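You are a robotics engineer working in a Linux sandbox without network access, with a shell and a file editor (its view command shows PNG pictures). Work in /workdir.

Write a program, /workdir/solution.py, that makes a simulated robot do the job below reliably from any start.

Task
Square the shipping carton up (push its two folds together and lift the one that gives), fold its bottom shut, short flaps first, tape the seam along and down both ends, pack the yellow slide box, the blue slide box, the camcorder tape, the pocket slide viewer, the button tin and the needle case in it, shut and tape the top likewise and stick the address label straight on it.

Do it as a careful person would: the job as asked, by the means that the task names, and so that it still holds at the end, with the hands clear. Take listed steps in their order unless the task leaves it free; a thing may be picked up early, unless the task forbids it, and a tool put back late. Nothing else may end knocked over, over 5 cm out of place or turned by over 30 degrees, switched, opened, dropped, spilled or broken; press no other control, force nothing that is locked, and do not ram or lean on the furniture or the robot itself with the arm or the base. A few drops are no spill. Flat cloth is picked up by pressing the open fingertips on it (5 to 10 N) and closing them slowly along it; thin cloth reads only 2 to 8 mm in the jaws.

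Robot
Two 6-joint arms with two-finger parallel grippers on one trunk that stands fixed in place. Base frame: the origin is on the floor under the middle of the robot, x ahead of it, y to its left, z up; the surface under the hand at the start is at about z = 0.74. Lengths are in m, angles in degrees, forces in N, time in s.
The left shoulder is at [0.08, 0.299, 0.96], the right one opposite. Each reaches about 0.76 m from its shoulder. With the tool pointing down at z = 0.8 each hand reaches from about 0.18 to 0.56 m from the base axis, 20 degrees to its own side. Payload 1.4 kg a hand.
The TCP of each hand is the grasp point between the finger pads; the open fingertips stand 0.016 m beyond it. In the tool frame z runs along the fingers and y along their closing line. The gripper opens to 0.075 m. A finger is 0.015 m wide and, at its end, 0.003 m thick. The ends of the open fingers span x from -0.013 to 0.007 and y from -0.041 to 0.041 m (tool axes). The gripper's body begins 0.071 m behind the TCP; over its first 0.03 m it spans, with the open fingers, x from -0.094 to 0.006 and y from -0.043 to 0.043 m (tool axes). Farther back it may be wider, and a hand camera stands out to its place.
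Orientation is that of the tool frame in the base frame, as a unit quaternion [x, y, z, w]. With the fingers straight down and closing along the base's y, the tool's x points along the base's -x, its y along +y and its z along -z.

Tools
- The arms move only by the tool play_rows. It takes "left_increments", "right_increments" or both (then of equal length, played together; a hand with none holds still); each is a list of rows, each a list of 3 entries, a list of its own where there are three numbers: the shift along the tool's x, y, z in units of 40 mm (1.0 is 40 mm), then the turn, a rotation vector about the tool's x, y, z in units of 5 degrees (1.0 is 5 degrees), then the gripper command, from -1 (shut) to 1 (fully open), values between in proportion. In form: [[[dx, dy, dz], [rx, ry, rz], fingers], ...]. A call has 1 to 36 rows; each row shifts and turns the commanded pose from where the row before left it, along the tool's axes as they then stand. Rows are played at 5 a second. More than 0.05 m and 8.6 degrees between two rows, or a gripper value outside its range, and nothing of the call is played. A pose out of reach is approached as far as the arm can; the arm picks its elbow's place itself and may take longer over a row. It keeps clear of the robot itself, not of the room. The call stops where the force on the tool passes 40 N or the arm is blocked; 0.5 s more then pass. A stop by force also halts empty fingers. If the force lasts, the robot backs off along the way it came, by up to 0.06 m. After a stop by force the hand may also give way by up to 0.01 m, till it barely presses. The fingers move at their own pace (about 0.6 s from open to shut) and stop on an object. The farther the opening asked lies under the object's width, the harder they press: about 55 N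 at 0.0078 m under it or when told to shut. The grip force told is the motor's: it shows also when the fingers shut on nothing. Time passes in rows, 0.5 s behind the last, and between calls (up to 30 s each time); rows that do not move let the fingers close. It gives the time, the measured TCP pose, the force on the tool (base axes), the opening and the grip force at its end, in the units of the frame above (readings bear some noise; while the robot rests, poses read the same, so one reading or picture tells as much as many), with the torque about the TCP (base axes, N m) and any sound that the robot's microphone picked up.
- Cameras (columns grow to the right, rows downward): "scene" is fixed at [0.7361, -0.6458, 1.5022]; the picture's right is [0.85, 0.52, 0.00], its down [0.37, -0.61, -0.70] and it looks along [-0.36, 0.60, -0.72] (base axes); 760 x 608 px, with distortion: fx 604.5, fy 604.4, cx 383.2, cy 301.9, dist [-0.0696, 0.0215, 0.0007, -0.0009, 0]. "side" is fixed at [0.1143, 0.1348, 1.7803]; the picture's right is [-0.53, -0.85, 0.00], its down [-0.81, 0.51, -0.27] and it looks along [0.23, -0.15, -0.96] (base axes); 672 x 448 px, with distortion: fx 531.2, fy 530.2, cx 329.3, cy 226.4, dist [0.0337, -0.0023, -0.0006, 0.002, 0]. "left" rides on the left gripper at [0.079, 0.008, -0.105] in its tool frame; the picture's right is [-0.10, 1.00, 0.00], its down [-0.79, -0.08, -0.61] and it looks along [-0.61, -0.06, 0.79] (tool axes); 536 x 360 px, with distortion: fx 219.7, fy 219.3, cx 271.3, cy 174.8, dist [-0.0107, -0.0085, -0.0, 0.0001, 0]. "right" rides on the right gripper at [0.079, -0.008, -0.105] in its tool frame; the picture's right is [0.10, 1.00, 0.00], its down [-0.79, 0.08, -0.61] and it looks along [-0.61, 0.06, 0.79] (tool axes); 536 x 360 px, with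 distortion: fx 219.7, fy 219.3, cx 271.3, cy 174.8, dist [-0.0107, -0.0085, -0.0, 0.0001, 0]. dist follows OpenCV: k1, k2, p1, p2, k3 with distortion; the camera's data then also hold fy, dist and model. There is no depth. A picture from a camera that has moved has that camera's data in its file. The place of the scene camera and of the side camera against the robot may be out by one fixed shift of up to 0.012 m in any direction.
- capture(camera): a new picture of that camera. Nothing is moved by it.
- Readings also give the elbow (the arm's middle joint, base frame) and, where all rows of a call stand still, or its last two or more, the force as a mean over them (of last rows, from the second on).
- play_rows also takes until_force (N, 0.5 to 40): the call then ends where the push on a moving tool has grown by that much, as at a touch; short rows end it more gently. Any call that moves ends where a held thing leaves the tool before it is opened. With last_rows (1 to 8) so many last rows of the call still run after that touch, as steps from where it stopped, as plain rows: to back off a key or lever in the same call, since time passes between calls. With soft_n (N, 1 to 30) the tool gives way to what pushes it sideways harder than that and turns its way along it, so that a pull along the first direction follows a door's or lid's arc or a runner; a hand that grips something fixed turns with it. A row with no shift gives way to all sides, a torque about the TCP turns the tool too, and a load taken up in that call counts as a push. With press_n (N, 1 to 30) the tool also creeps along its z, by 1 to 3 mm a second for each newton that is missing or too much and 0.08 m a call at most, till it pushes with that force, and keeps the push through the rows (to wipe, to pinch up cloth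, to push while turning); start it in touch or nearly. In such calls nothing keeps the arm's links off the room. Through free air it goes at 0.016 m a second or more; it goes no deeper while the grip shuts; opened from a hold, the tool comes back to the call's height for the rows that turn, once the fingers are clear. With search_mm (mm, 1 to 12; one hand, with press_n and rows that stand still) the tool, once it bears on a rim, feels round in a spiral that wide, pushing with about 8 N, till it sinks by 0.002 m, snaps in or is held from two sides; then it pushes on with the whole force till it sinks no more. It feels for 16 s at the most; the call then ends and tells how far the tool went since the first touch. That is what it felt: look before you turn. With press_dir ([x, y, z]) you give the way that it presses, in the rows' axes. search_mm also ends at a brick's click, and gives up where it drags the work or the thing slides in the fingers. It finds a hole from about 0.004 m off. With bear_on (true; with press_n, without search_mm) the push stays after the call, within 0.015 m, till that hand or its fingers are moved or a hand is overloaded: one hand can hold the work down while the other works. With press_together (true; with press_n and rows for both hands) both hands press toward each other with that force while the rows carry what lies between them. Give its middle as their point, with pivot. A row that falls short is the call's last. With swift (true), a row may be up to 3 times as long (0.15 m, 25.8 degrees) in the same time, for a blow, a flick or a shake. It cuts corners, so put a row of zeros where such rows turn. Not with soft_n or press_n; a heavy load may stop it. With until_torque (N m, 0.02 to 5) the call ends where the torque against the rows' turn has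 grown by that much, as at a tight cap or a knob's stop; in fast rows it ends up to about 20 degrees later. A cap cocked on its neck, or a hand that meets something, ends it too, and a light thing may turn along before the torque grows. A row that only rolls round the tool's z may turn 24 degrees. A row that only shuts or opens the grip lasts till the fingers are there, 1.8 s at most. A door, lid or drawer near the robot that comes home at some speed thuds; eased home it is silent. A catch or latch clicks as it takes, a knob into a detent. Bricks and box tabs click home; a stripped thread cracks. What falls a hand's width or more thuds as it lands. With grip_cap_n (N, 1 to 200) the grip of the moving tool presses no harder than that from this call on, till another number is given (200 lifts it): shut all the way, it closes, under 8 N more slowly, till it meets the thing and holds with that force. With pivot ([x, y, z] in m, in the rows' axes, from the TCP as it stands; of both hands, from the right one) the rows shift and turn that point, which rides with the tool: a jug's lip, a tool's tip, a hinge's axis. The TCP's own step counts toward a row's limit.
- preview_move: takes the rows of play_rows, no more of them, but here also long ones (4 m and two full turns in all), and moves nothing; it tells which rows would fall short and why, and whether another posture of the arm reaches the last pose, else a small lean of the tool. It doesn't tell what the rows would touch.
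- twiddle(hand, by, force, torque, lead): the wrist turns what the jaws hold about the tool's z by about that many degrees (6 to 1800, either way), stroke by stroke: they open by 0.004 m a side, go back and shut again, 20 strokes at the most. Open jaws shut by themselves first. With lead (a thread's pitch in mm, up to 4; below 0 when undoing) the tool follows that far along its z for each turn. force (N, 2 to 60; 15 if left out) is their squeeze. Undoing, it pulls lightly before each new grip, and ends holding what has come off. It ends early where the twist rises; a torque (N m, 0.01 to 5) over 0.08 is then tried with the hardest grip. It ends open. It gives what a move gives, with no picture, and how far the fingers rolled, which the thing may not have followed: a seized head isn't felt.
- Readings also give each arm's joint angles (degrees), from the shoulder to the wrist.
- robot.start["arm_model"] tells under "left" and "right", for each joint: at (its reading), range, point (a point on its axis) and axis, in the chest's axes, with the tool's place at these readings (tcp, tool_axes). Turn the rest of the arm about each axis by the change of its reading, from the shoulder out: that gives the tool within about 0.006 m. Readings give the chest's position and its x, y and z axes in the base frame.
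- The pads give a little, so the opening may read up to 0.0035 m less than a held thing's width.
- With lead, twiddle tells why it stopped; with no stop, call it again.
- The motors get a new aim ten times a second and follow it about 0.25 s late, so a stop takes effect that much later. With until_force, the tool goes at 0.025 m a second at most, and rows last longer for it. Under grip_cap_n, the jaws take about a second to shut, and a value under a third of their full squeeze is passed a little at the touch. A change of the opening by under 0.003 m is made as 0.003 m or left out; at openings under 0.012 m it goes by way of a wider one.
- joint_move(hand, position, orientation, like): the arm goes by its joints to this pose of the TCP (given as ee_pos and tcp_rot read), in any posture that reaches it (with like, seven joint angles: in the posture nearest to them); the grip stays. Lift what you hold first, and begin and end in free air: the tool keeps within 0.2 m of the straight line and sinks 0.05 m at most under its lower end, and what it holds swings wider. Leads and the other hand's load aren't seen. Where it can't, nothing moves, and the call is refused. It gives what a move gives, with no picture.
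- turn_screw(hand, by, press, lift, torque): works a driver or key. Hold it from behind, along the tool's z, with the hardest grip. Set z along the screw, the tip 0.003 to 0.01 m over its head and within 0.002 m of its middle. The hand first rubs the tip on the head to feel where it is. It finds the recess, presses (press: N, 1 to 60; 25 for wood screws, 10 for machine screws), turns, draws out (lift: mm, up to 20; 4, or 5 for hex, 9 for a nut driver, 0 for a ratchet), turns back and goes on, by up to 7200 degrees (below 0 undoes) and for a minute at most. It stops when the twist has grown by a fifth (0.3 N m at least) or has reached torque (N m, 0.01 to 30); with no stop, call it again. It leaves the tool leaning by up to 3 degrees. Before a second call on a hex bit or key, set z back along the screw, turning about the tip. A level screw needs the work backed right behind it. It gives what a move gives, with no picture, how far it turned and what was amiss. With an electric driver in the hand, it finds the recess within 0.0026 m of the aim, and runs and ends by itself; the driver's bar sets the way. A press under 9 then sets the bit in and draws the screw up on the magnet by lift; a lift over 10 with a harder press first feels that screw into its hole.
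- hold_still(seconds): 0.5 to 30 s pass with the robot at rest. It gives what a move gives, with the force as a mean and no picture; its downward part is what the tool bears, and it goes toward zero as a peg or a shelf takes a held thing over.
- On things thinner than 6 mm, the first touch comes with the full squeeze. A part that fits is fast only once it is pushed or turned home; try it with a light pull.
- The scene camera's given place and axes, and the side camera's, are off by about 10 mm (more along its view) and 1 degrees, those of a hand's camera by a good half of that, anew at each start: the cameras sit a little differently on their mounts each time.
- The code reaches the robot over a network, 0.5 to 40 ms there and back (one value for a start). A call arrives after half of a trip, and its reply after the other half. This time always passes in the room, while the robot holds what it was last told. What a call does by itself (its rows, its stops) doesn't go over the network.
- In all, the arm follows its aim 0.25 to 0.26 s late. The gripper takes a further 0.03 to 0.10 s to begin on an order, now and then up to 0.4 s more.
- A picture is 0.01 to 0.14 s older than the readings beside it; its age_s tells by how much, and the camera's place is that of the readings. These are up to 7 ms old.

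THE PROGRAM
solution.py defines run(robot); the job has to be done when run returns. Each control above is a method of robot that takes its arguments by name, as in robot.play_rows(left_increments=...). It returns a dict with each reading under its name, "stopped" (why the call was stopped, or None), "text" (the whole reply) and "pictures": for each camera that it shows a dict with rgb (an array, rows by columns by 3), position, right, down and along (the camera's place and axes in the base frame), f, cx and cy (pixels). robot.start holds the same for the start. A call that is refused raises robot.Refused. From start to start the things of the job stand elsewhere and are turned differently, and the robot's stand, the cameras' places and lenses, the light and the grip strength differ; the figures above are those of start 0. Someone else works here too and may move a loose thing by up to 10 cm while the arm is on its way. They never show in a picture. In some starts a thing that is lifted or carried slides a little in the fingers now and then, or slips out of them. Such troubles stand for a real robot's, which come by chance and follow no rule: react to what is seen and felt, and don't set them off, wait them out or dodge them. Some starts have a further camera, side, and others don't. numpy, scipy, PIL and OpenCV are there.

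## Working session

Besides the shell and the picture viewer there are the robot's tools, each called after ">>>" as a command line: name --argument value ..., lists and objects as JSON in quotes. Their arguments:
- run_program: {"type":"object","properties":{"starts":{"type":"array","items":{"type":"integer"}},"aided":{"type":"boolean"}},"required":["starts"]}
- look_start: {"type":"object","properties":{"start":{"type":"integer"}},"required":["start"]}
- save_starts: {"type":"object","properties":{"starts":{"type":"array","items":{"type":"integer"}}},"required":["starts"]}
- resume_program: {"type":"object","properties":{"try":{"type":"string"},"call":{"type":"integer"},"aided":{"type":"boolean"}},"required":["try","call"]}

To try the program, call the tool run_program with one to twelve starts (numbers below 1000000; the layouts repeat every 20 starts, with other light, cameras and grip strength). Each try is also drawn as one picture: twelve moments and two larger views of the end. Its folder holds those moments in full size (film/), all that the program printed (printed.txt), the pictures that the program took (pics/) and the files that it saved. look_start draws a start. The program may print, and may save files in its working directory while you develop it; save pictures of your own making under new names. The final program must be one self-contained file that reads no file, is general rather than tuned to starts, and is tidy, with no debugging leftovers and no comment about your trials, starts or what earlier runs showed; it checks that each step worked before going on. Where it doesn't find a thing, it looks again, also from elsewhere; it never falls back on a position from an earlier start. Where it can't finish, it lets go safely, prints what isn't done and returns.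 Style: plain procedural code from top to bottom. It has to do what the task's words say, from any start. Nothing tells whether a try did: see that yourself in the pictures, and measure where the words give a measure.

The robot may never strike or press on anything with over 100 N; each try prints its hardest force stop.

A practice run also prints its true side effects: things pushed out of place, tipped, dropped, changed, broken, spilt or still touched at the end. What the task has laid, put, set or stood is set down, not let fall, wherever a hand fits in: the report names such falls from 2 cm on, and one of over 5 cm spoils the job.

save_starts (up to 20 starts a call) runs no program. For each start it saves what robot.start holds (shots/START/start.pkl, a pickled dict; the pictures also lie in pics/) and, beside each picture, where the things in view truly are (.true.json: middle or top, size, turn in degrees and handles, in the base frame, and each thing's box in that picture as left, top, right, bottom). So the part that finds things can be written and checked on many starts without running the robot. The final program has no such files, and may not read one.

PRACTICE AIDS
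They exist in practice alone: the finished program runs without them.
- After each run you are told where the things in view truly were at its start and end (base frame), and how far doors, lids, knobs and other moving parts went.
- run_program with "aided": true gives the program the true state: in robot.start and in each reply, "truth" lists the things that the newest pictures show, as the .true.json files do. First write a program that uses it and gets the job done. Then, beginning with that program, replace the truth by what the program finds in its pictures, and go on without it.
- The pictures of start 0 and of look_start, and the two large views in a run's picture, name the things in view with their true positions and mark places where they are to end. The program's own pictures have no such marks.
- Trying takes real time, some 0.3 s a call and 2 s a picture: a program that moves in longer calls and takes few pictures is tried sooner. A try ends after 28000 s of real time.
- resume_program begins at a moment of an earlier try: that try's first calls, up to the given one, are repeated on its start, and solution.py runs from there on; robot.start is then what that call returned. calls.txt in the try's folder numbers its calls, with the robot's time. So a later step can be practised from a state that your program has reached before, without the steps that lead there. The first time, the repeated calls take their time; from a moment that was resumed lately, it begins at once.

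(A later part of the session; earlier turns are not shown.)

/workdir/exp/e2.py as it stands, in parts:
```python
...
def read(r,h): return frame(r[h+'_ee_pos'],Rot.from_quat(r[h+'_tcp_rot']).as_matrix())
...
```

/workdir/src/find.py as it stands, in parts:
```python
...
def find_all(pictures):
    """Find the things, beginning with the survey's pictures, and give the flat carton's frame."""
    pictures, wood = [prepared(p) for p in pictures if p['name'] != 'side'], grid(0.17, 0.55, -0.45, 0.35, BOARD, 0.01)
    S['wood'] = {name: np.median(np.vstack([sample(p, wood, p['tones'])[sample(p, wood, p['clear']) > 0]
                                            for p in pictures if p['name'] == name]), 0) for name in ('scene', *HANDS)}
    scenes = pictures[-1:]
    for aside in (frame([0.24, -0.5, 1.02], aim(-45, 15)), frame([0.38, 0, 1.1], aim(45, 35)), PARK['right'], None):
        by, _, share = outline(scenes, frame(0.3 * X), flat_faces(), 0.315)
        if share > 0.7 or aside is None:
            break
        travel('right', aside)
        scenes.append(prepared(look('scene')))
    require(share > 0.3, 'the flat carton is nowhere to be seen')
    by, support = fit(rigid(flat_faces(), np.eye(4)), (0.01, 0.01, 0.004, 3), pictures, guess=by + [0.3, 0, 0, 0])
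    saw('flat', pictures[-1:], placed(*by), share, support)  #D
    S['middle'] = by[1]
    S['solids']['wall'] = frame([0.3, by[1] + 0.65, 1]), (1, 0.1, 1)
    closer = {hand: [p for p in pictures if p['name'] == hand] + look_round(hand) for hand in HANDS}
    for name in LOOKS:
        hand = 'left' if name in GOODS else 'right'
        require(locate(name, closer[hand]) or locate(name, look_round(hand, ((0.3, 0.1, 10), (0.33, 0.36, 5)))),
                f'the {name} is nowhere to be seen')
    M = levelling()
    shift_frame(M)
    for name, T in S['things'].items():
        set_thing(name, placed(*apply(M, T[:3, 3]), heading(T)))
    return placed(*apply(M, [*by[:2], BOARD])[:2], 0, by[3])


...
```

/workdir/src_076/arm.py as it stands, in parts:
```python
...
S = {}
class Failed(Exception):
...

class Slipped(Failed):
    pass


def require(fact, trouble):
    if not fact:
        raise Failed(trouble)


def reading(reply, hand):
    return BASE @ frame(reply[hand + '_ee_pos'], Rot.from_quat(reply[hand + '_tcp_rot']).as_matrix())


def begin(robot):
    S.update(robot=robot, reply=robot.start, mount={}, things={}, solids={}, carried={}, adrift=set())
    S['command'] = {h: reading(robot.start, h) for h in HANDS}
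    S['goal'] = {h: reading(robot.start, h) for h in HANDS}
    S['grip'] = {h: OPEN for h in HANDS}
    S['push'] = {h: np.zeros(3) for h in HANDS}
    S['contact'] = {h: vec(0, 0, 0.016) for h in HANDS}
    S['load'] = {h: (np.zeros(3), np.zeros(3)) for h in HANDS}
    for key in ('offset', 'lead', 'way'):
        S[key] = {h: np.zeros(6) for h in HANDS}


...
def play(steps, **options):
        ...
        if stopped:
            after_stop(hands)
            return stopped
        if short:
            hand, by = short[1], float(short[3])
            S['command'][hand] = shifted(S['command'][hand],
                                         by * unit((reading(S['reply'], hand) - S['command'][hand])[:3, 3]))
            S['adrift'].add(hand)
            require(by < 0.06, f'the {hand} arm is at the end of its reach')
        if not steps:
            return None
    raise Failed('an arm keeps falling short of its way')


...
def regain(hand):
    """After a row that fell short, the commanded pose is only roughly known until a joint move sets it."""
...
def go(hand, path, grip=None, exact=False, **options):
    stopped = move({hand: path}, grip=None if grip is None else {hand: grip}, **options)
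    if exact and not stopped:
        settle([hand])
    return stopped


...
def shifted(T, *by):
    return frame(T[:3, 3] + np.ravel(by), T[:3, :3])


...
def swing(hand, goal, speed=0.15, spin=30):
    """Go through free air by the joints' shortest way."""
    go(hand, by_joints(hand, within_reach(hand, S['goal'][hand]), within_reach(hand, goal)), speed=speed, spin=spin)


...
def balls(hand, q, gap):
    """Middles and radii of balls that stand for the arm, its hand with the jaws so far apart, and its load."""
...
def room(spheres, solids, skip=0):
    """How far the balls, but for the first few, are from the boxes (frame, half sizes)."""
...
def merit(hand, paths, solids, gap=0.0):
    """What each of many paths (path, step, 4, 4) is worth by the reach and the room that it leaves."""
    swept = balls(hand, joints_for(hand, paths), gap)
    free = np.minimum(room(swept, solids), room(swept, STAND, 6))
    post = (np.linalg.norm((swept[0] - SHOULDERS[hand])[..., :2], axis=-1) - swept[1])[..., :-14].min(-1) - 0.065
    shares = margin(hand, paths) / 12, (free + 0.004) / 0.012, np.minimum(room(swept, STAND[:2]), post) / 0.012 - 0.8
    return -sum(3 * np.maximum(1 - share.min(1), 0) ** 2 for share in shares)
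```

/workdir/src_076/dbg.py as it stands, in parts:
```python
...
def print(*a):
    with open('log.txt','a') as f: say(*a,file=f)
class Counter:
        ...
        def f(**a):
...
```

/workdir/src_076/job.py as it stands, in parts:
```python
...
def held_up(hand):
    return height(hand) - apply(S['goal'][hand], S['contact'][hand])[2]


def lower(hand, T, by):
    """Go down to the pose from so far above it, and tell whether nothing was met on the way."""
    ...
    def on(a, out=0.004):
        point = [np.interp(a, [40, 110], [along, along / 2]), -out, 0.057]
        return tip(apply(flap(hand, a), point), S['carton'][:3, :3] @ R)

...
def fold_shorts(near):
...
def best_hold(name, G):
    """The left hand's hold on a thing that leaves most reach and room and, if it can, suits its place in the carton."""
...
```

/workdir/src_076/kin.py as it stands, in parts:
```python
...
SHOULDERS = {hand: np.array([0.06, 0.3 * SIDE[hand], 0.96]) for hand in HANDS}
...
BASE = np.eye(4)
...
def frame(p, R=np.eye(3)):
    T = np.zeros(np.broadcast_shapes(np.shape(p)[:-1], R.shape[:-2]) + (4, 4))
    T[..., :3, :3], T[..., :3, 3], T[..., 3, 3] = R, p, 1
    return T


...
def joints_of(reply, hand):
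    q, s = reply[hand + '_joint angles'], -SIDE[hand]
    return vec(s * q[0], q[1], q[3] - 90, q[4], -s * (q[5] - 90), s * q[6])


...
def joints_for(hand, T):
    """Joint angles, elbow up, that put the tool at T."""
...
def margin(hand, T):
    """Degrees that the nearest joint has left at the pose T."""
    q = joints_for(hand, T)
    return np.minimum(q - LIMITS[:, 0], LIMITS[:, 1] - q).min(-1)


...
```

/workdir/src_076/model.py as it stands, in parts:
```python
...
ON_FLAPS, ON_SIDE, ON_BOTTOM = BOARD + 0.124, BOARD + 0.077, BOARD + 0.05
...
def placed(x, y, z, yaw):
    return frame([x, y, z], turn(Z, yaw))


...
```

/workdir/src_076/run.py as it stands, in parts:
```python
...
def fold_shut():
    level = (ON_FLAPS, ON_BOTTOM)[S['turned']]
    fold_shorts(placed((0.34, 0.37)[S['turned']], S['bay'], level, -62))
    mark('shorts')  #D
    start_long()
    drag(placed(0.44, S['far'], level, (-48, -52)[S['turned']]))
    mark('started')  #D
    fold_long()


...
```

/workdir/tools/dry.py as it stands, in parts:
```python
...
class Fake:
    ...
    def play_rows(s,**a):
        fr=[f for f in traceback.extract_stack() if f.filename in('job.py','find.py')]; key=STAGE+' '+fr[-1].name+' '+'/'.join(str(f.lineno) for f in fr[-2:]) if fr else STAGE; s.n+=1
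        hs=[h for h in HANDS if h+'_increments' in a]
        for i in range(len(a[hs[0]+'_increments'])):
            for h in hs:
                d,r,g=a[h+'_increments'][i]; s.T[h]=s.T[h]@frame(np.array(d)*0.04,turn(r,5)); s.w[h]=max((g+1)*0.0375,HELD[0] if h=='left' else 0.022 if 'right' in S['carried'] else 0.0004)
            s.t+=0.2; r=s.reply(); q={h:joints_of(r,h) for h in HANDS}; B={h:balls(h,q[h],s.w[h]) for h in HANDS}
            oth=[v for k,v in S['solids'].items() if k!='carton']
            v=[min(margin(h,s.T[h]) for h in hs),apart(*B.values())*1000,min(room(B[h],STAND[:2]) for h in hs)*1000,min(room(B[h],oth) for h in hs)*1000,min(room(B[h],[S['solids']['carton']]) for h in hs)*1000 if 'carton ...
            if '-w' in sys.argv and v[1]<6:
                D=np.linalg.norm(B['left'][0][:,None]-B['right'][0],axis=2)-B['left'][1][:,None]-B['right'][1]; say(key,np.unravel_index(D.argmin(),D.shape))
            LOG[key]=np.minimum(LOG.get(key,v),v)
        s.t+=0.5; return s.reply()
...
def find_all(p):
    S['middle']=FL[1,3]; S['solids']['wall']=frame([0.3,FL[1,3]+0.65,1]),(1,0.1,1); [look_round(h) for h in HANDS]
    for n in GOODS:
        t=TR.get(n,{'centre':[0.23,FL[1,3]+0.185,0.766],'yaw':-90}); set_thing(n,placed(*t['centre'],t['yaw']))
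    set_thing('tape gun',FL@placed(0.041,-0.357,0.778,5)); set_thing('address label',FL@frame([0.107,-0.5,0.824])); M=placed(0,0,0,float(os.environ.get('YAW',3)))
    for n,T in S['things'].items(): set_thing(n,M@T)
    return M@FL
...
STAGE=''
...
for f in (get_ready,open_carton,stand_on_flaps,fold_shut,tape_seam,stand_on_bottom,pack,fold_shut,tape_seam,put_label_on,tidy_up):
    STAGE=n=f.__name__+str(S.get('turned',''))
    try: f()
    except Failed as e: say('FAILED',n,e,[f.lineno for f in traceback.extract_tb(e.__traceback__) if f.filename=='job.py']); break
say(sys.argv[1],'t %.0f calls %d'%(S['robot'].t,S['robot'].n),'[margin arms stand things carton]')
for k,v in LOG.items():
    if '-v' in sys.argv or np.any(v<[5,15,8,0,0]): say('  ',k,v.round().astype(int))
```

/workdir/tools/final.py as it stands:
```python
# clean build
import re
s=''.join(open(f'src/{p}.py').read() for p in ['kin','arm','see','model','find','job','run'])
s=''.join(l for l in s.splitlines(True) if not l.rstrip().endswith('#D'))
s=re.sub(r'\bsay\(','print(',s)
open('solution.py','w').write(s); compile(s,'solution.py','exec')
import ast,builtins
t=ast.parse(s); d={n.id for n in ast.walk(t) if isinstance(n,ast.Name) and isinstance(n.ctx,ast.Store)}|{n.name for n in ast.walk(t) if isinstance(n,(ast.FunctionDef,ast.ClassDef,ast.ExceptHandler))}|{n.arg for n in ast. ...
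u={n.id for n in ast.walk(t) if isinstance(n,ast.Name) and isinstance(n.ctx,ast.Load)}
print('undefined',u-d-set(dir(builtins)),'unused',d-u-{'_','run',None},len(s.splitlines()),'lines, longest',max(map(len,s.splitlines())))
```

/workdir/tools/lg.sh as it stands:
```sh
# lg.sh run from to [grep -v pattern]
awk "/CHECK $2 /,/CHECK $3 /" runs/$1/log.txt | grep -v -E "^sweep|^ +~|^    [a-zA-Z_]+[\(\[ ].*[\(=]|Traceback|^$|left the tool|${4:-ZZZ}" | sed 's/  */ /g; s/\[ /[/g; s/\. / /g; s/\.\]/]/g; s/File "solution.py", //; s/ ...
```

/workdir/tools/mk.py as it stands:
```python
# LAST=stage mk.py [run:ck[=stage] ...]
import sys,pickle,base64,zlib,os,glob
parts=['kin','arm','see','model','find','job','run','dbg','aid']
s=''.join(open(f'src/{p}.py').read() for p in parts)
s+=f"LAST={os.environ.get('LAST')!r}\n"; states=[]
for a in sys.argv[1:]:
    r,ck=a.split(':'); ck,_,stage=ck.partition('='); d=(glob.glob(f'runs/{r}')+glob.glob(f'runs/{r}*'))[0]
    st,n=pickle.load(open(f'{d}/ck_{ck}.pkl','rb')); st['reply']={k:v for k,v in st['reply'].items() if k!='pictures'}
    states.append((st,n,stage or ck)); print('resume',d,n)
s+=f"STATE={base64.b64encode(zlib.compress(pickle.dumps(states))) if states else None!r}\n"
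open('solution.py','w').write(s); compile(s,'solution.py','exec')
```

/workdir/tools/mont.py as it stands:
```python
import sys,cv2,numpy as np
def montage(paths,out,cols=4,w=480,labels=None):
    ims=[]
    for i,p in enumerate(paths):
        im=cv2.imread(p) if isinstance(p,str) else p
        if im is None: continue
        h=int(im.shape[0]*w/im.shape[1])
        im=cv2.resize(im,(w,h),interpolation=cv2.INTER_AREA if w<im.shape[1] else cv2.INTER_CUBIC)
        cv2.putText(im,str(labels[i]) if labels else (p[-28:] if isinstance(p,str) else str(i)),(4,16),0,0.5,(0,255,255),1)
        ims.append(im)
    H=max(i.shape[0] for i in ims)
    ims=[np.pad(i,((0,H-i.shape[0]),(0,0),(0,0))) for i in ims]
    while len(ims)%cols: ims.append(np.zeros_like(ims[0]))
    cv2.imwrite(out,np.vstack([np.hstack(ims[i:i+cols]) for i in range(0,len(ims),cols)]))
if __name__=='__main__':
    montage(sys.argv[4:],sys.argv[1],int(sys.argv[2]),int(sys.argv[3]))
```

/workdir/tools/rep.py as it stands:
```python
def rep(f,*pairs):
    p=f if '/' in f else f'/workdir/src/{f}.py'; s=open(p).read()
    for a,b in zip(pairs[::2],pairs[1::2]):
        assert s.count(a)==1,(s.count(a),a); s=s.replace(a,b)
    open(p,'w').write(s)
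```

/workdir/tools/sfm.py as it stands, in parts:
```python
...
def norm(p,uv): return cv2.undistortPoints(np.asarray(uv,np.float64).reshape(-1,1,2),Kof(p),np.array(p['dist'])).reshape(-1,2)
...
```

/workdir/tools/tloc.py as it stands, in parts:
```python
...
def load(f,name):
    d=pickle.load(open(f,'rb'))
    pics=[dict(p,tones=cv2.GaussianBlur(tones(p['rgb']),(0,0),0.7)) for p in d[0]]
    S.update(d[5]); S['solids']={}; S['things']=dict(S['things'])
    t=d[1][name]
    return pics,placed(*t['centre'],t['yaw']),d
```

View /workdir/v/m.png

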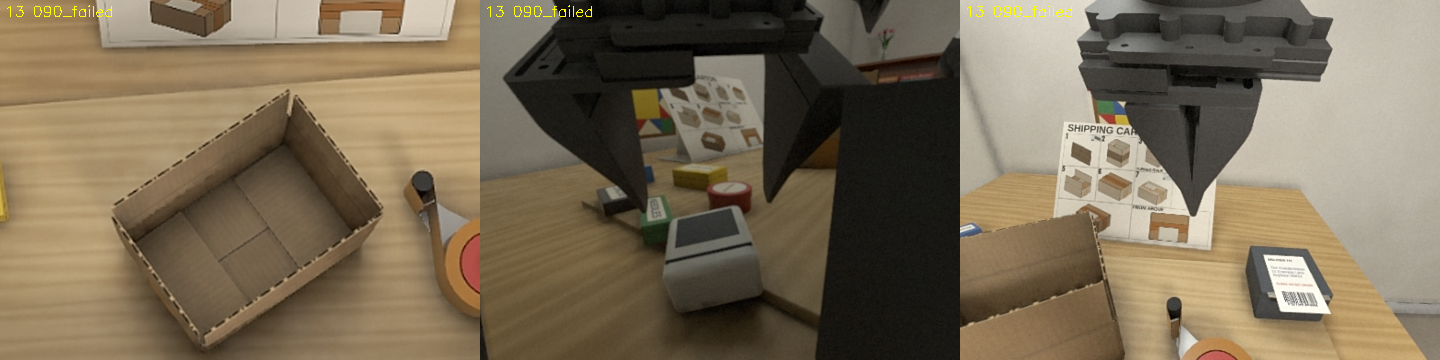

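```bash
cd /workdir && python3 - <<'EOF'
s=open('tools/dry.py').read()
s=s.replace("oth=[v for k,v in S['solids'].items() if k!='carton']","oth=[v for k,v in S['solids'].items() if k not in('carton','wall')]")
s=s.replace("traceback.extract_stack()) else 999]","traceback.extract_stack()) else 999,room(B['left'],[S['solids']['wall']])*1000 if 'wall' in S['solids'] and 'left' in hs else 999]")
s=s.replace("[5,15,8,0,0]","[5,15,8,0,0,35]").replace("things carton]","things carton wall]")
s=s.replace("    STAGE=n=f.__name__","    if 'BAY' in os.environ and 'bay' in S: S['bay']=float(os.environ['BAY'])\n    STAGE=n=f.__name__")
open('tools/dry.py','w').write(s)
EOF
for b in -0.085 -0.1 -0.115; do (BAY=$b YAW=0 python3 tools/dry.py 8 > /tmp/d$b.txt &) ; done; YAW=0 python3 tools/dry.py 0 > /tmp/d0.txt; sleep 5; for b in -0.085 -0.1 -0.115 0; do echo == $b; cat /tmp/d$b.txt; done; grep -h "forearm\|elbow\|upper arm" runs/0[67]*/log.txt | cut -c1-110 | head; grep -l "forearm\|elbow\|upper arm" runs/0[67]*/log.txt
```

```text
== -0.085
8 t 837 calls 562 [margin arms stand things carton wall]
   get_ready look_round 205 [   5  339  123 1000  999  101]
   open_carton0 look_round 633/205 [  5 340 117  55 999  94]
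   open_carton0 lift_fold 146/109 [ 36 167 117  -1 999 999]
   open_carton0 press_down 110/86 [ 42 165 115  -6 999 999]
   open_carton0 press_down 110/87 [ 45 165 115  -6 999 999]
   open_carton0 lift_fold 146/119 [ 40 177 115 -11 999 999]
   open_carton0 lift_fold 146/128 [ 20 163  94 -16 999 147]
   stand_on_flaps0 look_round 633/205 [  5 382 123 162  64 110]
   fold_shut0 take_flap 315/70 [  4  76 129 163  23 999]
   fold_shut0 take_flap 319/70 [ 26 101  92 189  20  -6]
   fold_shut0 take_flap 319/71 [ 28 115  82 169 999  10]
   fold_shut0 start_long 331 [  4  77 127 203  21 999]
   tape_seam0 roll 510/469 [ 36   1  39 137 999 999]
   tape_seam0 lay_tape 36/512 [ 36  13  28 126 999 999]
   tape_seam0 lay_tape 36/514 [ 44  14 122 181 999 131]
   stand_on_bottom0 look_round 633/205 [  5 254 123 195  92 110]
   pack1 look_round 691/205 [  5 120 117 213  43 110]
   fold_shut1 approach 305/61 [ 15 198  82 223  18  25]
   fold_shut1 take_flap 319/70 [ 15  90  33 251  19  29]
   fold_shut1 fold_long 391 [  1 139  62 253 999 131]
   tape_seam1 roll 508/469 [ 18  14  32 412 999 999]
   tape_seam1 roll 510/469 [ 20  -1  42 402 999 999]
   tape_seam1 lay_tape 36/512 [ 20  12  32 403 999 999]
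   tape_seam1 lay_tape 36/514 [ 41  14 117 508 999 133]
== -0.1
8 t 799 calls 521 [margin arms stand things carton wall]
   get_ready look_round 205 [   5  339  123 1000  999  101]
   open_carton0 look_round 633/205 [  5 340 123 200 999  94]
   open_carton0 lift_fold 146/109 [ 36 167 117  -1 999 999]
   open_carton0 press_down 110/86 [ 42 165 115  -6 999 999]
   open_carton0 press_down 110/87 [ 45 165 115  -6 999 999]
   open_carton0 lift_fold 146/119 [ 40 177 115 -11 999 999]
   open_carton0 lift_fold 146/128 [ 20 163  94 -16 999 147]
   stand_on_flaps0 look_round 633/205 [  5 382 123 159  64 110]
   fold_shut0 take_flap 315/70 [  4  75 129 163  23 999]
   fold_shut0 take_flap 319/70 [ 28 101  90 175  20   7]
   fold_shut0 take_flap 319/71 [ 30 115  82 146 999  23]
   fold_shut0 start_long 331 [  4  77 127 203  20 999]
   tape_seam0 roll 510/469 [ 36   1  39 122 999 999]
   tape_seam0 lay_tape 36/512 [ 36  13  28 115 999 999]
   tape_seam0 lay_tape 36/514 [ 44  14 122 186 999 131]
   stand_on_bottom0 look_round 633/205 [  5 254 123 193  92 110]
   pack1 stow 36/667 [ 4 68 63 48  8 89]
   pack1 look_round 691/205 [  5 101 113 202  44 110]
   fold_shut1 fold_long 391 [  1 139  62 253 999 131]
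   tape_seam1 roll 508/469 [ 18  14  32 412 999 999]
   tape_seam1 roll 510/469 [ 20  -1  42 402 999 999]
   tape_seam1 lay_tape 36/512 [ 20  12  32 403 999 999]
   tape_seam1 lay_tape 36/514 [ 41  14 117 508 999 133]
== -0.115
8 t 800 calls 521 [margin arms stand things carton wall]
   get_ready look_round 205 [   5  339  123 1000  999  101]
   open_carton0 look_round 633/205 [  5 340 123 200 999  94]
   open_carton0 lift_fold 146/109 [ 36 167 117  -1 999 999]
   open_carton0 press_down 110/86 [ 42 165 115  -6 999 999]
   open_carton0 press_down 110/87 [ 45 165 115  -6 999 999]
   open_carton0 lift_fold 146/119 [ 40 177 115 -11 999 999]
   open_carton0 lift_fold 146/128 [ 20 163  94 -16 999 147]
   stand_on_flaps0 look_round 633/205 [  5 382 123 159  64 110]
   fold_shut0 take_flap 315/70 [  4  74 130 163  23 999]
   fold_shut0 take_flap 319/70 [ 30 102  84 175  20  20]
   fold_shut0 let_go 320/80 [  5 134 129 153 999 999]
   fold_shut0 start_long 331 [  4  71 127 186  20 999]
   tape_seam0 roll 510/469 [ 36   1  39 122 999 999]
   tape_seam0 lay_tape 36/512 [ 36  13  28 115 999 999]
   tape_seam0 lay_tape 36/514 [ 44  14 122 186 999 131]
   stand_on_bottom0 look_round 633/205 [  5 254 123 193  92 110]
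   pack1 hover 591/47 [  1  80  34  33  24 107]
   pack1 stow 36/667 [ 0 57 63 48  1 89]
   pack1 stow 36/674 [  0  56  86  33 999 156]
   pack1 release 681/611 [  0  57  96  32 999 155]
   pack1 look_round 691/205 [  2  85 107 193  44 110]
   fold_shut1 take_flap 315/70 [  4  75 129  89  24 999]
   fold_shut1 let_go 320/80 [  4 133 130  81 999 999]
   fold_shut1 start_long 331 [  4  77 125 134  21 999]
   fold_shut1 fold_long 391 [  1 139  62 253 999 131]
   tape_seam1 roll 508/469 [ 18  14  32 412 999 999]
   tape_seam1 roll 510/469 [ 20  -1  42 402 999 999]
   tape_seam1 lay_tape 36/512 [ 20  12  32 403 999 999]
   tape_seam1 lay_tape 36/514 [ 41  14 117 508 999 133]
== 0
0 t 861 calls 580 [margin arms stand things carton wall]
   open_carton0 press_down 110/86 [ 46 163 116  -7 999 999]
   open_carton0 press_down 110/87 [ 49 163 116  -7 999 999]
   open_carton0 lift_fold 146/119 [ 49 175 116 -13 999 999]
   open_carton0 lift_fold 146/128 [ 32 132 102 -14 999 245]
   fold_shut0 fold_short 310/293 [  5  57 109 152 999 229]
   fold_shut0 take_flap 315/70 [  4  77 129 163  23 999]
   fold_shut0 start_long 331 [  4  76 126 200  21 999]
   tape_seam0 roll 510/469 [ 36   1  39 196 999 999]
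   tape_seam0 lay_tape 36/512 [ 36  13  28 176 999 999]
   tape_seam0 lay_tape 36/514 [ 44  14 122 203 999 238]
   fold_shut1 fold_long 391 [  1 139  62 239 999 238]
   tape_seam1 roll 508/469 [ 18  14  32 350 999 999]
   tape_seam1 roll 510/469 [ 20  -1  42 343 999 999]
   tape_seam1 lay_tape 36/512 [ 20  12  32 338 999 999]
   tape_seam1 lay_tape 36/514 [ 41  14 117 402 999 240]
  STOP 263 stopped in row 4 (left hand): the arm was blocked (forearm on something outside); the commanded pos
  STOP 308 stopped in row 24 (left hand): the arm was blocked (forearm on something outside); the commanded po
  STOP 309 stopped in row 3 (left hand): the arm was blocked (forearm on something outside); the commanded pos
  STOP 251 stopped in row 5 (left hand): the arm was blocked (forearm on something outside); the commanded pos
  STOP 523 stopped in row 1 (left hand): the arm was blocked (forearm on something outside); the commanded pos
  STOP 555 stopped in row 2 (left hand): the arm was blocked (forearm on something outside); the commanded pos
  STOP 291 stopped in row 5 (left hand): the arm was blocked (forearm on something outside); the commanded pos
  STOP 306 stopped in row 3 (left hand): the arm was blocked (forearm on something outside); the commanded pos
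runs/067_start8/log.txt
runs/068_start8/log.txt
runs/075_start2308/log.txt
runs/077_start4008/log.txt
```

```bash
cd /workdir && sh tools/lg.sh 075_start2308 upright packed | cut -c1-420 | head -24; grep -n "STAND" src/*.py | cut -c1-170; grep -n "def pick(" -A22 src/job.py
```

```text
CHECK upright 443 t 540.2 wall 1016
73 pocket slide viewer [.224 .084 .765] -90 [.66 .63] vs truth [-14 0 -1] 1 tilt 0
74 pick [.405, -.066, .799] -61.0 90 bbf=89 fbf=90 lbf=89 lw=87 | l [.224 .075 .762] e[1 -3 2] f[0 0 -1] w65.0 r [.278 -.3 1.056] e[0 0 0] f[0 0 0] w0.0
75 carton [.328 -.107 .799] -58.2 by [3 -13 2] .6 th 91 [3 0 2 -2] s0.58 vs truth [-13 0 -1] 2.3 tilt 0 fbf=90 rbf=89
76 stow [.405, -.066, .799] -60.0 90 bbf=89 fbf=90 rbf=89 | l [.397 -.152 .805] e[2 -4 10] f[1 -1 -1] w62.3 r [.278 -.3 1.056] e[0 0 0] f[0 0 0] w0.0
CHECK pocket1 471 t 566.8 wall 1047
77 button tin [.237 .17 .762] -28 [.66 .81] vs truth [-16 1 -0] -29 tilt 0
78 pick [.408, -.064, .799] -60.0 90 bbf=89 fbf=90 lbf=89 lw=87 | l [.235 .163 .758] e[-1 -1 1] f[0 0 1] w53.6 r [.278 -.3 1.056] e[0 0 0] f[0 0 0] w0.0
79 carton [.335 -.104 .799] -58.4 by [6 3 3] -.2 th 91 [1 -0 -0 -1] s0.55 vs truth [-10 3 -1] 1.4 tilt 0 bbf=89 rbf=89
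80 stow [.408, -.064, .799] -60.0 90 bbf=89 fbf=90 rbf=89 | l [.341 -.182 .779] e[0 0 4] f[0 -1 0] w53.2 r [.278 -.3 1.056] e[0 0 0] f[0 0 0] w0.0
CHECK button1 501 t 597.0 wall 1080
81 yellow slide box [.503 .121 .764] 15 [.79 .72] vs truth [-13 4 -0] 1 tilt 0
82 pick [.408, -.066, .799] -60.0 90 fbf=90 lbf=89 lw=87 | l [.522 .125 .752] e[-2 -1 -1] f[0 0 -1] w53.6 r [.278 -.3 1.056] e[0 0 0] f[0 0 0] w0.0
83 carton [.334 -.112 .799] -58.1 by [-1 -8 2] .3 th 92 [-1 1 2 -2] s0.61 vs truth [-10 -4 -1] 1.7 tilt 0 bbf=89 fbf=90 lw=87 rbf=89
 STOP 523 stopped in row 1 (left hand): the arm was blocked (forearm on something outside); the commanded pose is now the measured one
84 stow [.408, -.065, .799] -60.0 90 bbf=89 fbf=90 lbf=89 rbf=89 | l [.371 -.106 .767] e[-3 4 -4] f[1 -1 0] w53.6 r [.278 -.3 1.056] e[0 0 0] f[0 0 0] w0.0
CHECK yellow1 533 t 629.7 wall 1117
85 blue slide box [.416 .276 .764] 166 [.85 .76] vs truth [-18 6 3] 2 tilt 10
86 pick [.408, -.066, .799] -60.0 90 lbf=89 lw=87 | l [.439 .273 .756] e[1 2 3] f[1 -1 -4] w55.5 r [.278 -.299 1.056] e[0 0 0] f[0 0 0] w0.0
 LEANT left [0 -0 0 -0 -2 0] [-55 63 -76 82 -6 1]
87 carton [.335 -.106 .799] -58.4 by [1 6 3] -.3 th 92 [1 -0 0 -1] s0.57 vs truth [-9 3 -1] 1.4 tilt 0 bbf=89 fbf=90 lw=87 rbf=89
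 STOP 555 stopped in row 2 (left hand): the arm was blocked (forearm on something outside); the commanded pose is now the measured one
88 stow [.406, -.066, .799] -60.0 90 bbf=89 fbf=90 lbf=89 rbf=89 | l [.304 -.136 .771] e[-10 5 -4] f[1 0 0] w54.0 r [.278 -.3 1.056] e[0 0 0] f[0 0 0] w0.0 | TXT 564 left hand out of reach, approached as far as the arm can: row 9 (row 9: the arm can't take that pose from this posture; short by .006 m and 1.0 degrees) | TXT 565 left hand out of reach, approached as far as the arm can: row 2 (row 2: the arm can't take 
src/arm.py:287:STAND = [(frame([0, 0, 0.77]), (0.165, 0.42, 0.075)), (frame([0, 0, 1.1]), (0.035, 0.035, 0.4)),
src/arm.py:336:        free = np.minimum(apart(swept, other), room(swept, STAND + list(S['solids'].values())))
src/arm.py:366:    free = np.minimum(room(swept, solids), room(swept, STAND, 6))
src/arm.py:368:    shares = margin(hand, paths) / 12, (free + 0.004) / 0.012, np.minimum(room(swept, STAND[:2]), post) / 0.012 - 0.8
src/run.py:14:    STAND[0] = placed(0, 0, 0.77, yaw), STAND[0][1]
587:def pick(name):
588-    size = GOODS[name][0]
589-    S['contact']['left'] = TIP
590-    for _ in range(4):
591-        G = hover('left', name, lambda G: shifted(G @ best_hold(name, G), 0, 0, 0.06), opening(size[1] + 0.024))
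592-        hold = best_hold(name, G)
593-        swing('left', shifted(G @ hold, 0, 0, 0.06))
594-        go('left', shifted(G @ hold, 0, 0, size[2] + 0.006), speed=0.08, exact=True)
595-        if lower('left', G @ hold, size[2] + 0.006):
596-            fingers('left', SHUT, grip_cap_n=25)
597-            note('pick', 'left')  #D
598-            if size[1] - 0.009 < width('left') < size[1] + 0.009:
599-                hold, S['taken at'] = inverse(G) @ pose('left'), pose('left')
600-                S['carried']['left'] = np.c_[apply(inverse(hold), 0.7 * corners(name)), np.full(8, 0.014)]
601-                go('left', shifted(S['goal']['left'], 0, 0, 0.05), speed=0.1)
602-                return hold
603-        let_go('left', shifted(S['goal']['left'], 0, 0, 0.05), gap=0.075)
604-    raise Failed(f'the hand did not get hold of the {name}')
605-
606-
607-def release(*way):
608-    unload('left')
609-    fingers('left', opening(width('left') + 0.009), grip_cap_n=200)
```

```bash
cd /workdir && python3 - <<'EOF'
exec(open('tools/rep.py').read())
rep('find',"frame([0.3, by[1] + 0.65, 1])","frame([0.3, by[1] + 0.64, 1])")
rep('arm','''class Slipped(Failed):
    pass


def require(fact, trouble):
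    if not fact:
        raise Failed(trouble)
''','''class Slipped(Failed):
    pass


class Cramped(Failed):
    pass


def require(fact, trouble, kind=Failed):
    if not fact:
        raise kind(trouble)
''',"f'the {hand} arm is at the end of its reach')","f'the {hand} arm is at the end of its reach', Cramped)",
"raise Failed('an arm keeps falling short of its way')","raise Cramped('an arm keeps falling short of its way')",
"carried={}, adrift=set())","carried={}, adrift=set(), berth=0.014)",
'''STAND = [(frame([0, 0, 0.77]), (0.165, 0.42, 0.075)), (frame([0, 0, 1.1]), (0.035, 0.035, 0.4)),
         (frame([0.5, 0, 0.649]), (0.5, 1, 0.1))]''',
'''BODY = [(frame([0, 0, 0.77]), (0.165, 0.42, 0.075)), (frame([0, 0, 1.1]), (0.035, 0.035, 0.4))]
STAND = BODY + [(frame([0.5, 0, 0.649]), (0.5, 1, 0.1))]''',
'''    swept = balls(hand, joints_for(hand, paths), gap)
    free = np.minimum(room(swept, solids), room(swept, STAND, 6))
    post = (np.linalg.norm((swept[0] - SHOULDERS[hand])[..., :2], axis=-1) - swept[1])[..., :-14].min(-1) - 0.065
    shares = margin(hand, paths) / 12, (free + 0.004) / 0.012, np.minimum(room(swept, STAND[:2]), post) / 0.012 - 0.8
''','''    swept, as_read = (balls(hand, joints_for(hand, paths) - offset, gap) for offset in (0, S['offset'][hand]))
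    free = np.minimum(room(swept, solids), room(swept, STAND, 6))
    post = (np.linalg.norm((swept[0] - SHOULDERS[hand])[..., :2], axis=-1) - swept[1])[..., :-14].min(-1) - 0.062
    body = np.minimum(room(as_read, [(BASE @ T, half) for T, half in BODY]), post)
    shares = margin(hand, paths) / 12, (free + 0.004) / 0.012, (body - S['berth']) / 0.009
''')
rep('job','''        swing('left', shifted(G @ hold, 0, 0, 0.06))
        go('left', shifted(G @ hold, 0, 0, size[2] + 0.006), speed=0.08, exact=True)
        if lower('left', G @ hold, size[2] + 0.006):
''','''        if reach_round(G @ hold, size[2] + 0.006):
''','''def pick(name):
''','''def reach_round(T, high):
    """Lower the open left hand round a thing; if the arm will not go there, keep farther off its body from now on."""
    try:
        swing('left', shifted(T, 0, 0, 0.06))
        go('left', shifted(T, 0, 0, high), speed=0.08, exact=True)
        if 'left' not in S['adrift']:
            return lower('left', T, high)
    except Cramped:
        regain('left')
    S['berth'] += 0.01
    return False


def pick(name):
''')
rep('run',"fold_shorts(placed((0.34, 0.37)[S['turned']], S['bay'], level, -62))","off_wall = min(S['bay'], S['middle'] - (0.015, 0)[S['turned']])\n    fold_shorts(placed((0.34, 0.37)[S['turned']], off_wall, level, -62))")
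s=open('tools/dry.py').read().replace("FL[1,3]+0.65","FL[1,3]+0.64").replace("0,0,35]","0,0,25]"); open('tools/dry.py','w').write(s)
EOF
for y in -3 0 3; do (YAW=$y python3 tools/dry.py 8 > /tmp/d$y.txt &) ; done; YAW=0 python3 tools/dry.py 13 -p| grep lean; sleep 5;  for y in -3 0 3; do echo == $y; grep -v "open_carton\|look_round\|tape_seam" /tmp/d$y.txt; done
```

```text
   open_carton0 yellow slide box [0.53 0.18] lean 0 side 0
   open_carton0 camcorder tape [0.26 0.18] lean -10 side 0
   pack1 pocket slide viewer [0.25 0.38] lean -10 side -7
   pack1 button tin [0.31 0.28] lean 0 side 0
   pack1 yellow slide box [0.42 0.23] lean 0 side 0
   pack1 blue slide box [0.52 0.28] lean 0 side 0
   pack1 camcorder tape [0.45 0.35] lean 0 side 0
   pack1 needle case [0.34 0.36] lean 0 side 0
== -3
8 t 841 calls 561 [margin arms stand things carton wall]
   fold_shut0 take_flap 315/70 [  4  74 130 163  23 999]
   fold_shut0 take_flap 319/70 [ 30  93  84 194  20  12]
   fold_shut0 let_go 320/80 [  4 134 129 153 999 999]
   fold_shut0 start_long 331 [  4  71 127 186  20 999]
   fold_shut1 fold_long 391 [  1 139  57 261 999 121]
== 0
8 t 840 calls 562 [margin arms stand things carton wall]
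   fold_shut0 take_flap 315/70 [  4  74 130 163  23 999]
   fold_shut0 take_flap 319/70 [ 30  93  84 194  20  12]
   fold_shut0 let_go 320/80 [  4 134 129 153 999 999]
   fold_shut0 start_long 331 [  4  71 127 186  20 999]
   fold_shut1 fold_long 391 [  1 139  62 253 999 121]
== 3
8 t 799 calls 522 [margin arms stand things carton wall]
   fold_shut0 take_flap 315/70 [  4  74 130 163  23 999]
   fold_shut0 take_flap 319/70 [ 30  93  84 174  20  12]
   fold_shut0 let_go 320/80 [  4 134 129 153 999 999]
   fold_shut0 start_long 331 [  4  71 127 186  20 999]
   fold_shut1 fold_long 391 [  1 139  67 244 999 121]
```

```bash
cd /workdir && python3 - <<'EOF'
exec(open('tools/rep.py').read())
rep('job','''    try:
        swing('left', shifted(T, 0, 0, 0.06))
        go('left', shifted(T, 0, 0, high), speed=0.08, exact=True)
        if 'left' not in S['adrift']:
            return lower('left', T, high)
    except Cramped:
        regain('left')
    S['berth'] += 0.01
    return False
''','''    with suppress(Cramped):
        swing('left', shifted(T, 0, 0, 0.06))
        go('left', shifted(T, 0, 0, high), speed=0.08, exact=True)
        if lower('left', T, high) and held_up('left') < high / 2:
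            return True
    if 'left' in S['adrift']:
        S['berth'] += 0.01
        regain('left')
    return False
''')
rep('run',"""    off_wall = min(S['bay'], S['middle'] - (0.015, 0)[S['turned']])
    fold_shorts(placed((0.34, 0.37)[S['turned']], off_wall, level, -62))""","""    elbow_room = 0 if S['turned'] else np.clip(S['bay'] - S['middle'] + 0.015, 0, 0.035)
    fold_shorts(placed((0.34, 0.37)[S['turned']] + elbow_room / 2, S['bay'] - elbow_room, level, -62))""")
EOF
for y in -3 0 3; do (YAW=$y python3 tools/dry.py 8 -v > /tmp/d$y.txt &) ; done; YAW=0 python3 tools/dry.py 13 > /dev/null; sleep 5;  for y in -3 0 3; do echo == $y; grep "fold_shut" /tmp/d$y.txt | awk '{gsub(/[\[\]]/," "); if ($4<6 || $NF<40 || $5<20 || $6<15) print}'; done; grep -h -A1 " pick \[" runs/07[1-7]*/log.txt | grep -o "^ *l \[[^]]*\] e\[[^]]*\]" | sed 's/.*e\[//; s/\]//' | awk '{print $3}' | sort -n | uniq -c | tr '\n' ';'
```

```text
== -3
   fold_shut0 fold_short 310/293    5  57 103 145 999 126 
   fold_shut0 take_flap 315/70    4  74 129 163  23 999 
   fold_shut0 take_flap 319/70   31  93  99 189  20  21 
   fold_shut0 take_flap 319/71   33 115  85 175 999  37 
   fold_shut0 let_go 320/80    4 134 130 154 999 999 
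   fold_shut0 start_long 331    4  78 126 193  21 999 
   fold_shut1 approach 305/61   16 198  82 219  18  39 
   fold_shut1 take_flap 319/70   15  90  31 249  19  19 
   fold_shut1 fold_long 391    1 139  57 261 999 121 
== 0
   fold_shut0 fold_short 310/293    5  57 103 139 999 126 
   fold_shut0 take_flap 315/70    4  74 129 163  23 999 
   fold_shut0 take_flap 319/70   31  93 100 188  20  21 
   fold_shut0 take_flap 319/71   33 115  86 179 999  37 
   fold_shut0 let_go 320/80    4 134 130 153 999 999 
   fold_shut0 start_long 331    3  78 126 202  21 999 
   fold_shut1 approach 305/61   16 200  82 224  18  39 
   fold_shut1 take_flap 319/70   14  90  33 252  19  18 
   fold_shut1 fold_long 391    1 139  62 253 999 121 
== 3
   fold_shut0 fold_short 310/293    5  57 104 133 999 126 
   fold_shut0 take_flap 315/70    4  74 129 163  23 999 
   fold_shut0 take_flap 319/70   31  93 101 170  20  21 
   fold_shut0 take_flap 319/71   33 115  87 145 999  37 
   fold_shut0 let_go 320/80    4 134 130 153 999 999 
   fold_shut0 start_long 331    3  78 126 206  21 999 
   fold_shut1 approach 305/61   16 202  83 230  18  38 
   fold_shut1 take_flap 319/70   14  90  35 256  19  16 
   fold_shut1 fold_long 391    1 139  67 244 999 121 
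      3 -6;      1 -4;      7 -3;     13 -2;     18 -1;     31 0;     47 1;     58 2;     29 3;     12 4;      6 5;      2 6;      2 7;      1 11;      1 12;
```

```bash
cd /workdir && python3 - <<'EOF'
exec(open('tools/rep.py').read())
rep('run',"""    level = (ON_FLAPS, ON_BOTTOM)[S['turned']]
""","""    level, x, spare, yaw = ((ON_FLAPS, 0.34, 0.018, -48), (ON_BOTTOM, 0.37, -0.005, -52))[S['turned']]
""","""    elbow_room = 0 if S['turned'] else np.clip(S['bay'] - S['middle'] + 0.015, 0, 0.035)
    fold_shorts(placed((0.34, 0.37)[S['turned']] + elbow_room / 2,""","""    elbow_room = np.clip(S['bay'] - S['middle'] + spare, 0, 0.036)
    fold_shorts(placed(x + elbow_room / 2,""","level, (-48, -52)[S['turned']]))","level, yaw))")
EOF
YAW=0 python3 tools/dry.py 8 -v | grep "fold_shut" | awk '{gsub(/[\[\]]/," "); if ($4<6 || $NF<40 || $5<20 || $6<15) print}'; nproc; for l in 0 1 2 3 4 5 6 7 9 10 11 12 14 15 16 17 18 19; do echo $l; done | xargs -P 6 -I{} sh -c 'YAW=0 python3 tools/dry.py {} -p > /tmp/dl{}.txt'; grep -h "FAILED" /tmp/dl*.txt; grep "lean" /tmp/dl*.txt | grep -v "lean 0 side 0\|lean -0 side 0\|lean 0 side -0\|lean -0 side -0" | grep pack | awk '{ if ($(NF-2)>15 || $(NF-2)<-15) print}'
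```

```text
   fold_shut0 fold_short 310/293    5  57 104 138 999 127 
   fold_shut0 take_flap 315/70    4  74 129 163  23 999 
   fold_shut0 take_flap 319/70   31  93 100 189  20  24 
   fold_shut0 let_go 320/80    4 134 130 153 999 999 
   fold_shut0 start_long 331    3  77 126 183  21 999 
   fold_shut1 approach 305/61   16 200  82 224  18  39 
   fold_shut1 take_flap 319/70   17  91  35 239  19  34 
   fold_shut1 fold_long 391    1 139  62 253 999 121 
2
/tmp/dl1.txt:   pack1 pocket slide viewer [0.22 0.3 ] lean -50 side 0
/tmp/dl10.txt:   pack1 pocket slide viewer [0.22 0.27] lean -50 side 0
/tmp/dl12.txt:   pack1 pocket slide viewer [0.23 0.36] lean -50 side 0
/tmp/dl14.txt:   pack1 pocket slide viewer [0.23 0.23] lean -40 side 7
/tmp/dl2.txt:   pack1 pocket slide viewer [0.23 0.29] lean -50 side 0
/tmp/dl4.txt:   pack1 pocket slide viewer [0.23 0.34] lean -50 side 0
/tmp/dl6.txt:   pack1 pocket slide viewer [0.23 0.29] lean -50 side 0
```

```bash
cd /workdir && cat > /tmp/b.py <<'EOF'
exec(open('/workdir/tools/lib.py').read())
S['carried']={}; out=[]
for f in sorted(glob.glob('runs/07[1-7]*/snap_*_pick.pkl')):
    try: _,T,P,r=pickle.load(open(f,'rb'))
    except Exception: continue
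    if r['left_ee_pos'][0]>0.29: continue
    B=balls('left',joints_of(r,'left'),min(0.075,r['left_width']+0.022))
    g=np.array([room((B[0][i:i+1],B[1][i:i+1]),BODY) for i in range(len(B[1]))]); i=g.argmin()
    out.append((round(g[i]*1000),f[5:-9],i,B[0][i].round(3).tolist(),'meet' if 'meet the robot' in open(os.path.dirname(f)+'/log.txt').read() else '',round(np.degrees(np.arcsin(-P['left'][2,0])))))
for o in sorted(out)[:22]: print(*o)
EOF
python3 /tmp/b.py; for r in 071_start1201 071_start412 071_start720; do grep -B2 "meet the robot" runs/$r/log.txt | cut -c1-170 | head -8; done
```

```text
-1 077_start4710/snap_094 7 [0.179, 0.323, 0.823]  35
1 071_start513/snap_088 12 [0.185, 0.391, 0.841]  36
2 074_start2410/snap_096 7 [0.182, 0.322, 0.824]  36
4 071_start1409/snap_117 7 [0.184, 0.312, 0.822]  36
6 071_start1105/snap_081 7 [0.186, 0.343, 0.815]  37
8 071_start1511/snap_110 6 [0.188, 0.289, 0.821]  36
9 071_start1409/snap_113 6 [0.189, 0.27, 0.819]  36
9 077_start4710/snap_090 6 [0.189, 0.292, 0.831]  35
11 071_start1105/snap_085 7 [0.191, 0.416, 0.815]  36
11 071_start1511/snap_114 7 [0.191, 0.314, 0.822]  36
12 075_start3204/snap_082 7 [0.192, 0.317, 0.827]  35
13 071_start308/snap_094 6 [0.193, 0.101, 0.827]  36
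14 071_start412/snap_080 7 [0.194, 0.338, 0.823] meet 36
14 075_start3509/snap_112 6 [0.194, 0.271, 0.827]  35
15 071_start513/snap_016 21 [0.193, 0.198, 0.867]  7
15 074_start2101/snap_079 9 [0.194, 0.379, 0.833]  35
15 077_start4313/snap_016 21 [0.193, 0.199, 0.866] meet 8
16 075_start3103/snap_094 11 [0.192, 0.368, 0.86]  35
17 075_start2918/snap_081 10 [0.193, 0.263, 0.86]  25
18 074_start2308/snap_095 6 [0.198, 0.045, 0.833]  35
18 074_start2512/snap_080 7 [0.198, 0.336, 0.833]  35
18 075_start2817/snap_074 6 [0.198, 0.311, 0.819]  26
      l [0.208 0.289 0.762] e[3 0 1] f[ 0 -1 -3] w0.0 r [ 0.278 -0.299  1.049] e[ 1  1 -7] f[-3 -1  8] w0.0
95 pocket slide viewer [0.185 0.251 0.767] -84 [0.76 0.73] vs truth [-13.   6.   1.] 1 tilt 0
  TXT 681 left hand out of reach, approached as far as the arm can: row 14 (row 14: the arm would meet the robot's body; short by 0.011 m and 5.0 degrees)
  TXT 682 left hand out of reach, approached as far as the arm can: row 1 (row 1: the arm would meet the robot's body; short by 0.022 m and 5.0 degrees)
  TXT 683 left hand out of reach, approached as far as the arm can: row 1 (row 1: the arm would meet the robot's body; short by 0.034 m and 5.0 degrees)
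  TXT 684 left hand out of reach, approached as far as the arm can: row 1 (row 1: the arm would meet the robot's body; short by 0.048 m and 5.0 degrees)
  TXT 685 left hand out of reach, approached as far as the arm can: row 1 (row 1: the arm would meet the robot's body; short by 0.027 m and 2.0 degrees)
  TXT 686 left hand out of reach, approached as far as the arm can: row 1 (row 1: the arm would meet the robot's body; short by 0.029 m and 1.0 degrees)
      l [ 0.416 -0.068  0.923] e[-2  7  1] f[  1  -1 -24] w74.2 r [ 0.275 -0.301  1.05 ] e[-2 -1 -5] f[-1  0  3] w0.0
56 tape gun [ 0.242 -0.359  0.774] 66 [0.69 0.8 ] vs truth [-1. -8. -4.] -1 tilt 0
  TXT 351 right hand out of reach, approached as far as the arm can: row 6 (row 6: the arm would meet the robot's body; short by 0.003 m and 0.0 degrees)
CHECK pocket1 770 t 886.2 wall 1632
121 button tin [0.276 0.199 0.759] -30 [0.72 0.79] vs truth [-0. -9. -3.] 17 tilt 0
  TXT 774 left hand out of reach, approached as far as the arm can: row 9 (row 9: the arm would meet the robot's body; short by 0.001 m and 4.0 degrees)
  TXT 775 left hand out of reach, approached as far as the arm can: row 1 (row 1: the arm would meet the robot's body; short by 0.003 m and 7.0 degrees)
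  TXT 776 left hand out of reach, approached as far as the arm can: row 1 (row 1: the arm would meet the robot's body; short by 0.004 m and 7.0 degrees)
  TXT 777 left hand out of reach, approached as far as the arm can: row 1 (row 1: the arm would meet the robot's body; short by 0.008 m and 7.0 degrees)
  TXT 778 left hand out of reach, approached as far as the arm can: row 1 (row 1: the arm would meet the robot's body; short by 0.009 m and 7.0 degrees)
  TXT 779 left hand out of reach, approached as far as the arm can: row 1 (row 1: the arm would meet the robot's body; short by 0.008 m and 7.0 degrees)
```

```bash
cd /workdir && python3 - <<'EOF'
exec(open('tools/rep.py').read())
rep('arm',"berth=0.014)","berth=0.0096)",
'''BODY = [(frame([0, 0, 0.77]), (0.165, 0.42, 0.075)), (frame([0, 0, 1.1]), (0.035, 0.035, 0.4))]
STAND = BODY + [(frame([0.5, 0, 0.649]), (0.5, 1, 0.1))]''',
'''STAND = [(frame([0, 0, 0.77]), (0.165, 0.42, 0.075)), (frame([0, 0, 1.1]), (0.035, 0.035, 0.4)),
         (frame([0.5, 0, 0.649]), (0.5, 1, 0.1))]''',
'''    swept, as_read = (balls(hand, joints_for(hand, paths) - offset, gap) for offset in (0, S['offset'][hand]))
''','''    swept = balls(hand, joints_for(hand, paths), gap)
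''',"min(-1) - 0.062","min(-1) - 0.065",
"room(as_read, [(BASE @ T, half) for T, half in BODY])","room(swept, [(T, half + 0.08 * Y) for T, half in STAND[:2]])",
"(body - S['berth']) / 0.009","(body - S['berth']) / 0.012")
EOF
for l in 0 1 2 3 4 5 6 7 8 9 10 11 12 13 14 15 16 17 18 19; do echo $l; done | xargs -P 2 -I{} sh -c 'YAW=0 python3 tools/dry.py {} -p > /tmp/dl{}.txt'; grep -h "FAILED" /tmp/dl*.txt; grep "lean" /tmp/dl*.txt | grep pack | awk '{ if ($(NF-2)>15 || $(NF-2)<-15) print}'
cat > /tmp/c.py <<'EOF'
exec(open('/workdir/tools/lib.py').read())
st,n=pickle.load(open('runs/077_start4313/ck_upright.pkl','rb')); BASE[:]=st['base']; S.update(st); S['berth']=0.0096
STAND[0]=placed(0,0,0.77,3.08),STAND[0][1]
n='pocket slide viewer'; G=placed(.237,.391,.763,47); H=best_hold(n,G); T=G@H; print(T,joints_for('left',T),np.degrees(np.arcsin(-H[2,0])),balls('left',joints_for('left',T),0.075)[0][21])
EOF
python3 /tmp/c.py
```

```text
/tmp/dl1.txt:   pack1 pocket slide viewer [0.22 0.3 ] lean -50 side 0
/tmp/dl10.txt:   pack1 pocket slide viewer [0.22 0.27] lean -50 side 0
/tmp/dl13.txt:   pack1 pocket slide viewer [0.25 0.38] lean -40 side 0
/tmp/dl3.txt:   pack1 pocket slide viewer [0.24 0.27] lean -40 side 0
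/tmp/dl6.txt:   pack1 pocket slide viewer [0.23 0.29] lean -50 side 0
[[ 0.68  -0.677 -0.281  0.239]
 [-0.68  -0.726  0.102  0.391]
 [-0.274  0.122 -0.954  0.769]
 [ 0.     0.     0.     1.   ]] [  27.934   15.234   51.691   35.644   12.917 -109.44 ] 15.877575897026107 [0.319 0.321 0.854]
```

```bash
cd /workdir && python3 tools/final.py && python3 tools/mk.py && rm -rf src_078 && cp -r src src_078
```

```text
undefined set() unused set() 1939 lines, longest 120
```

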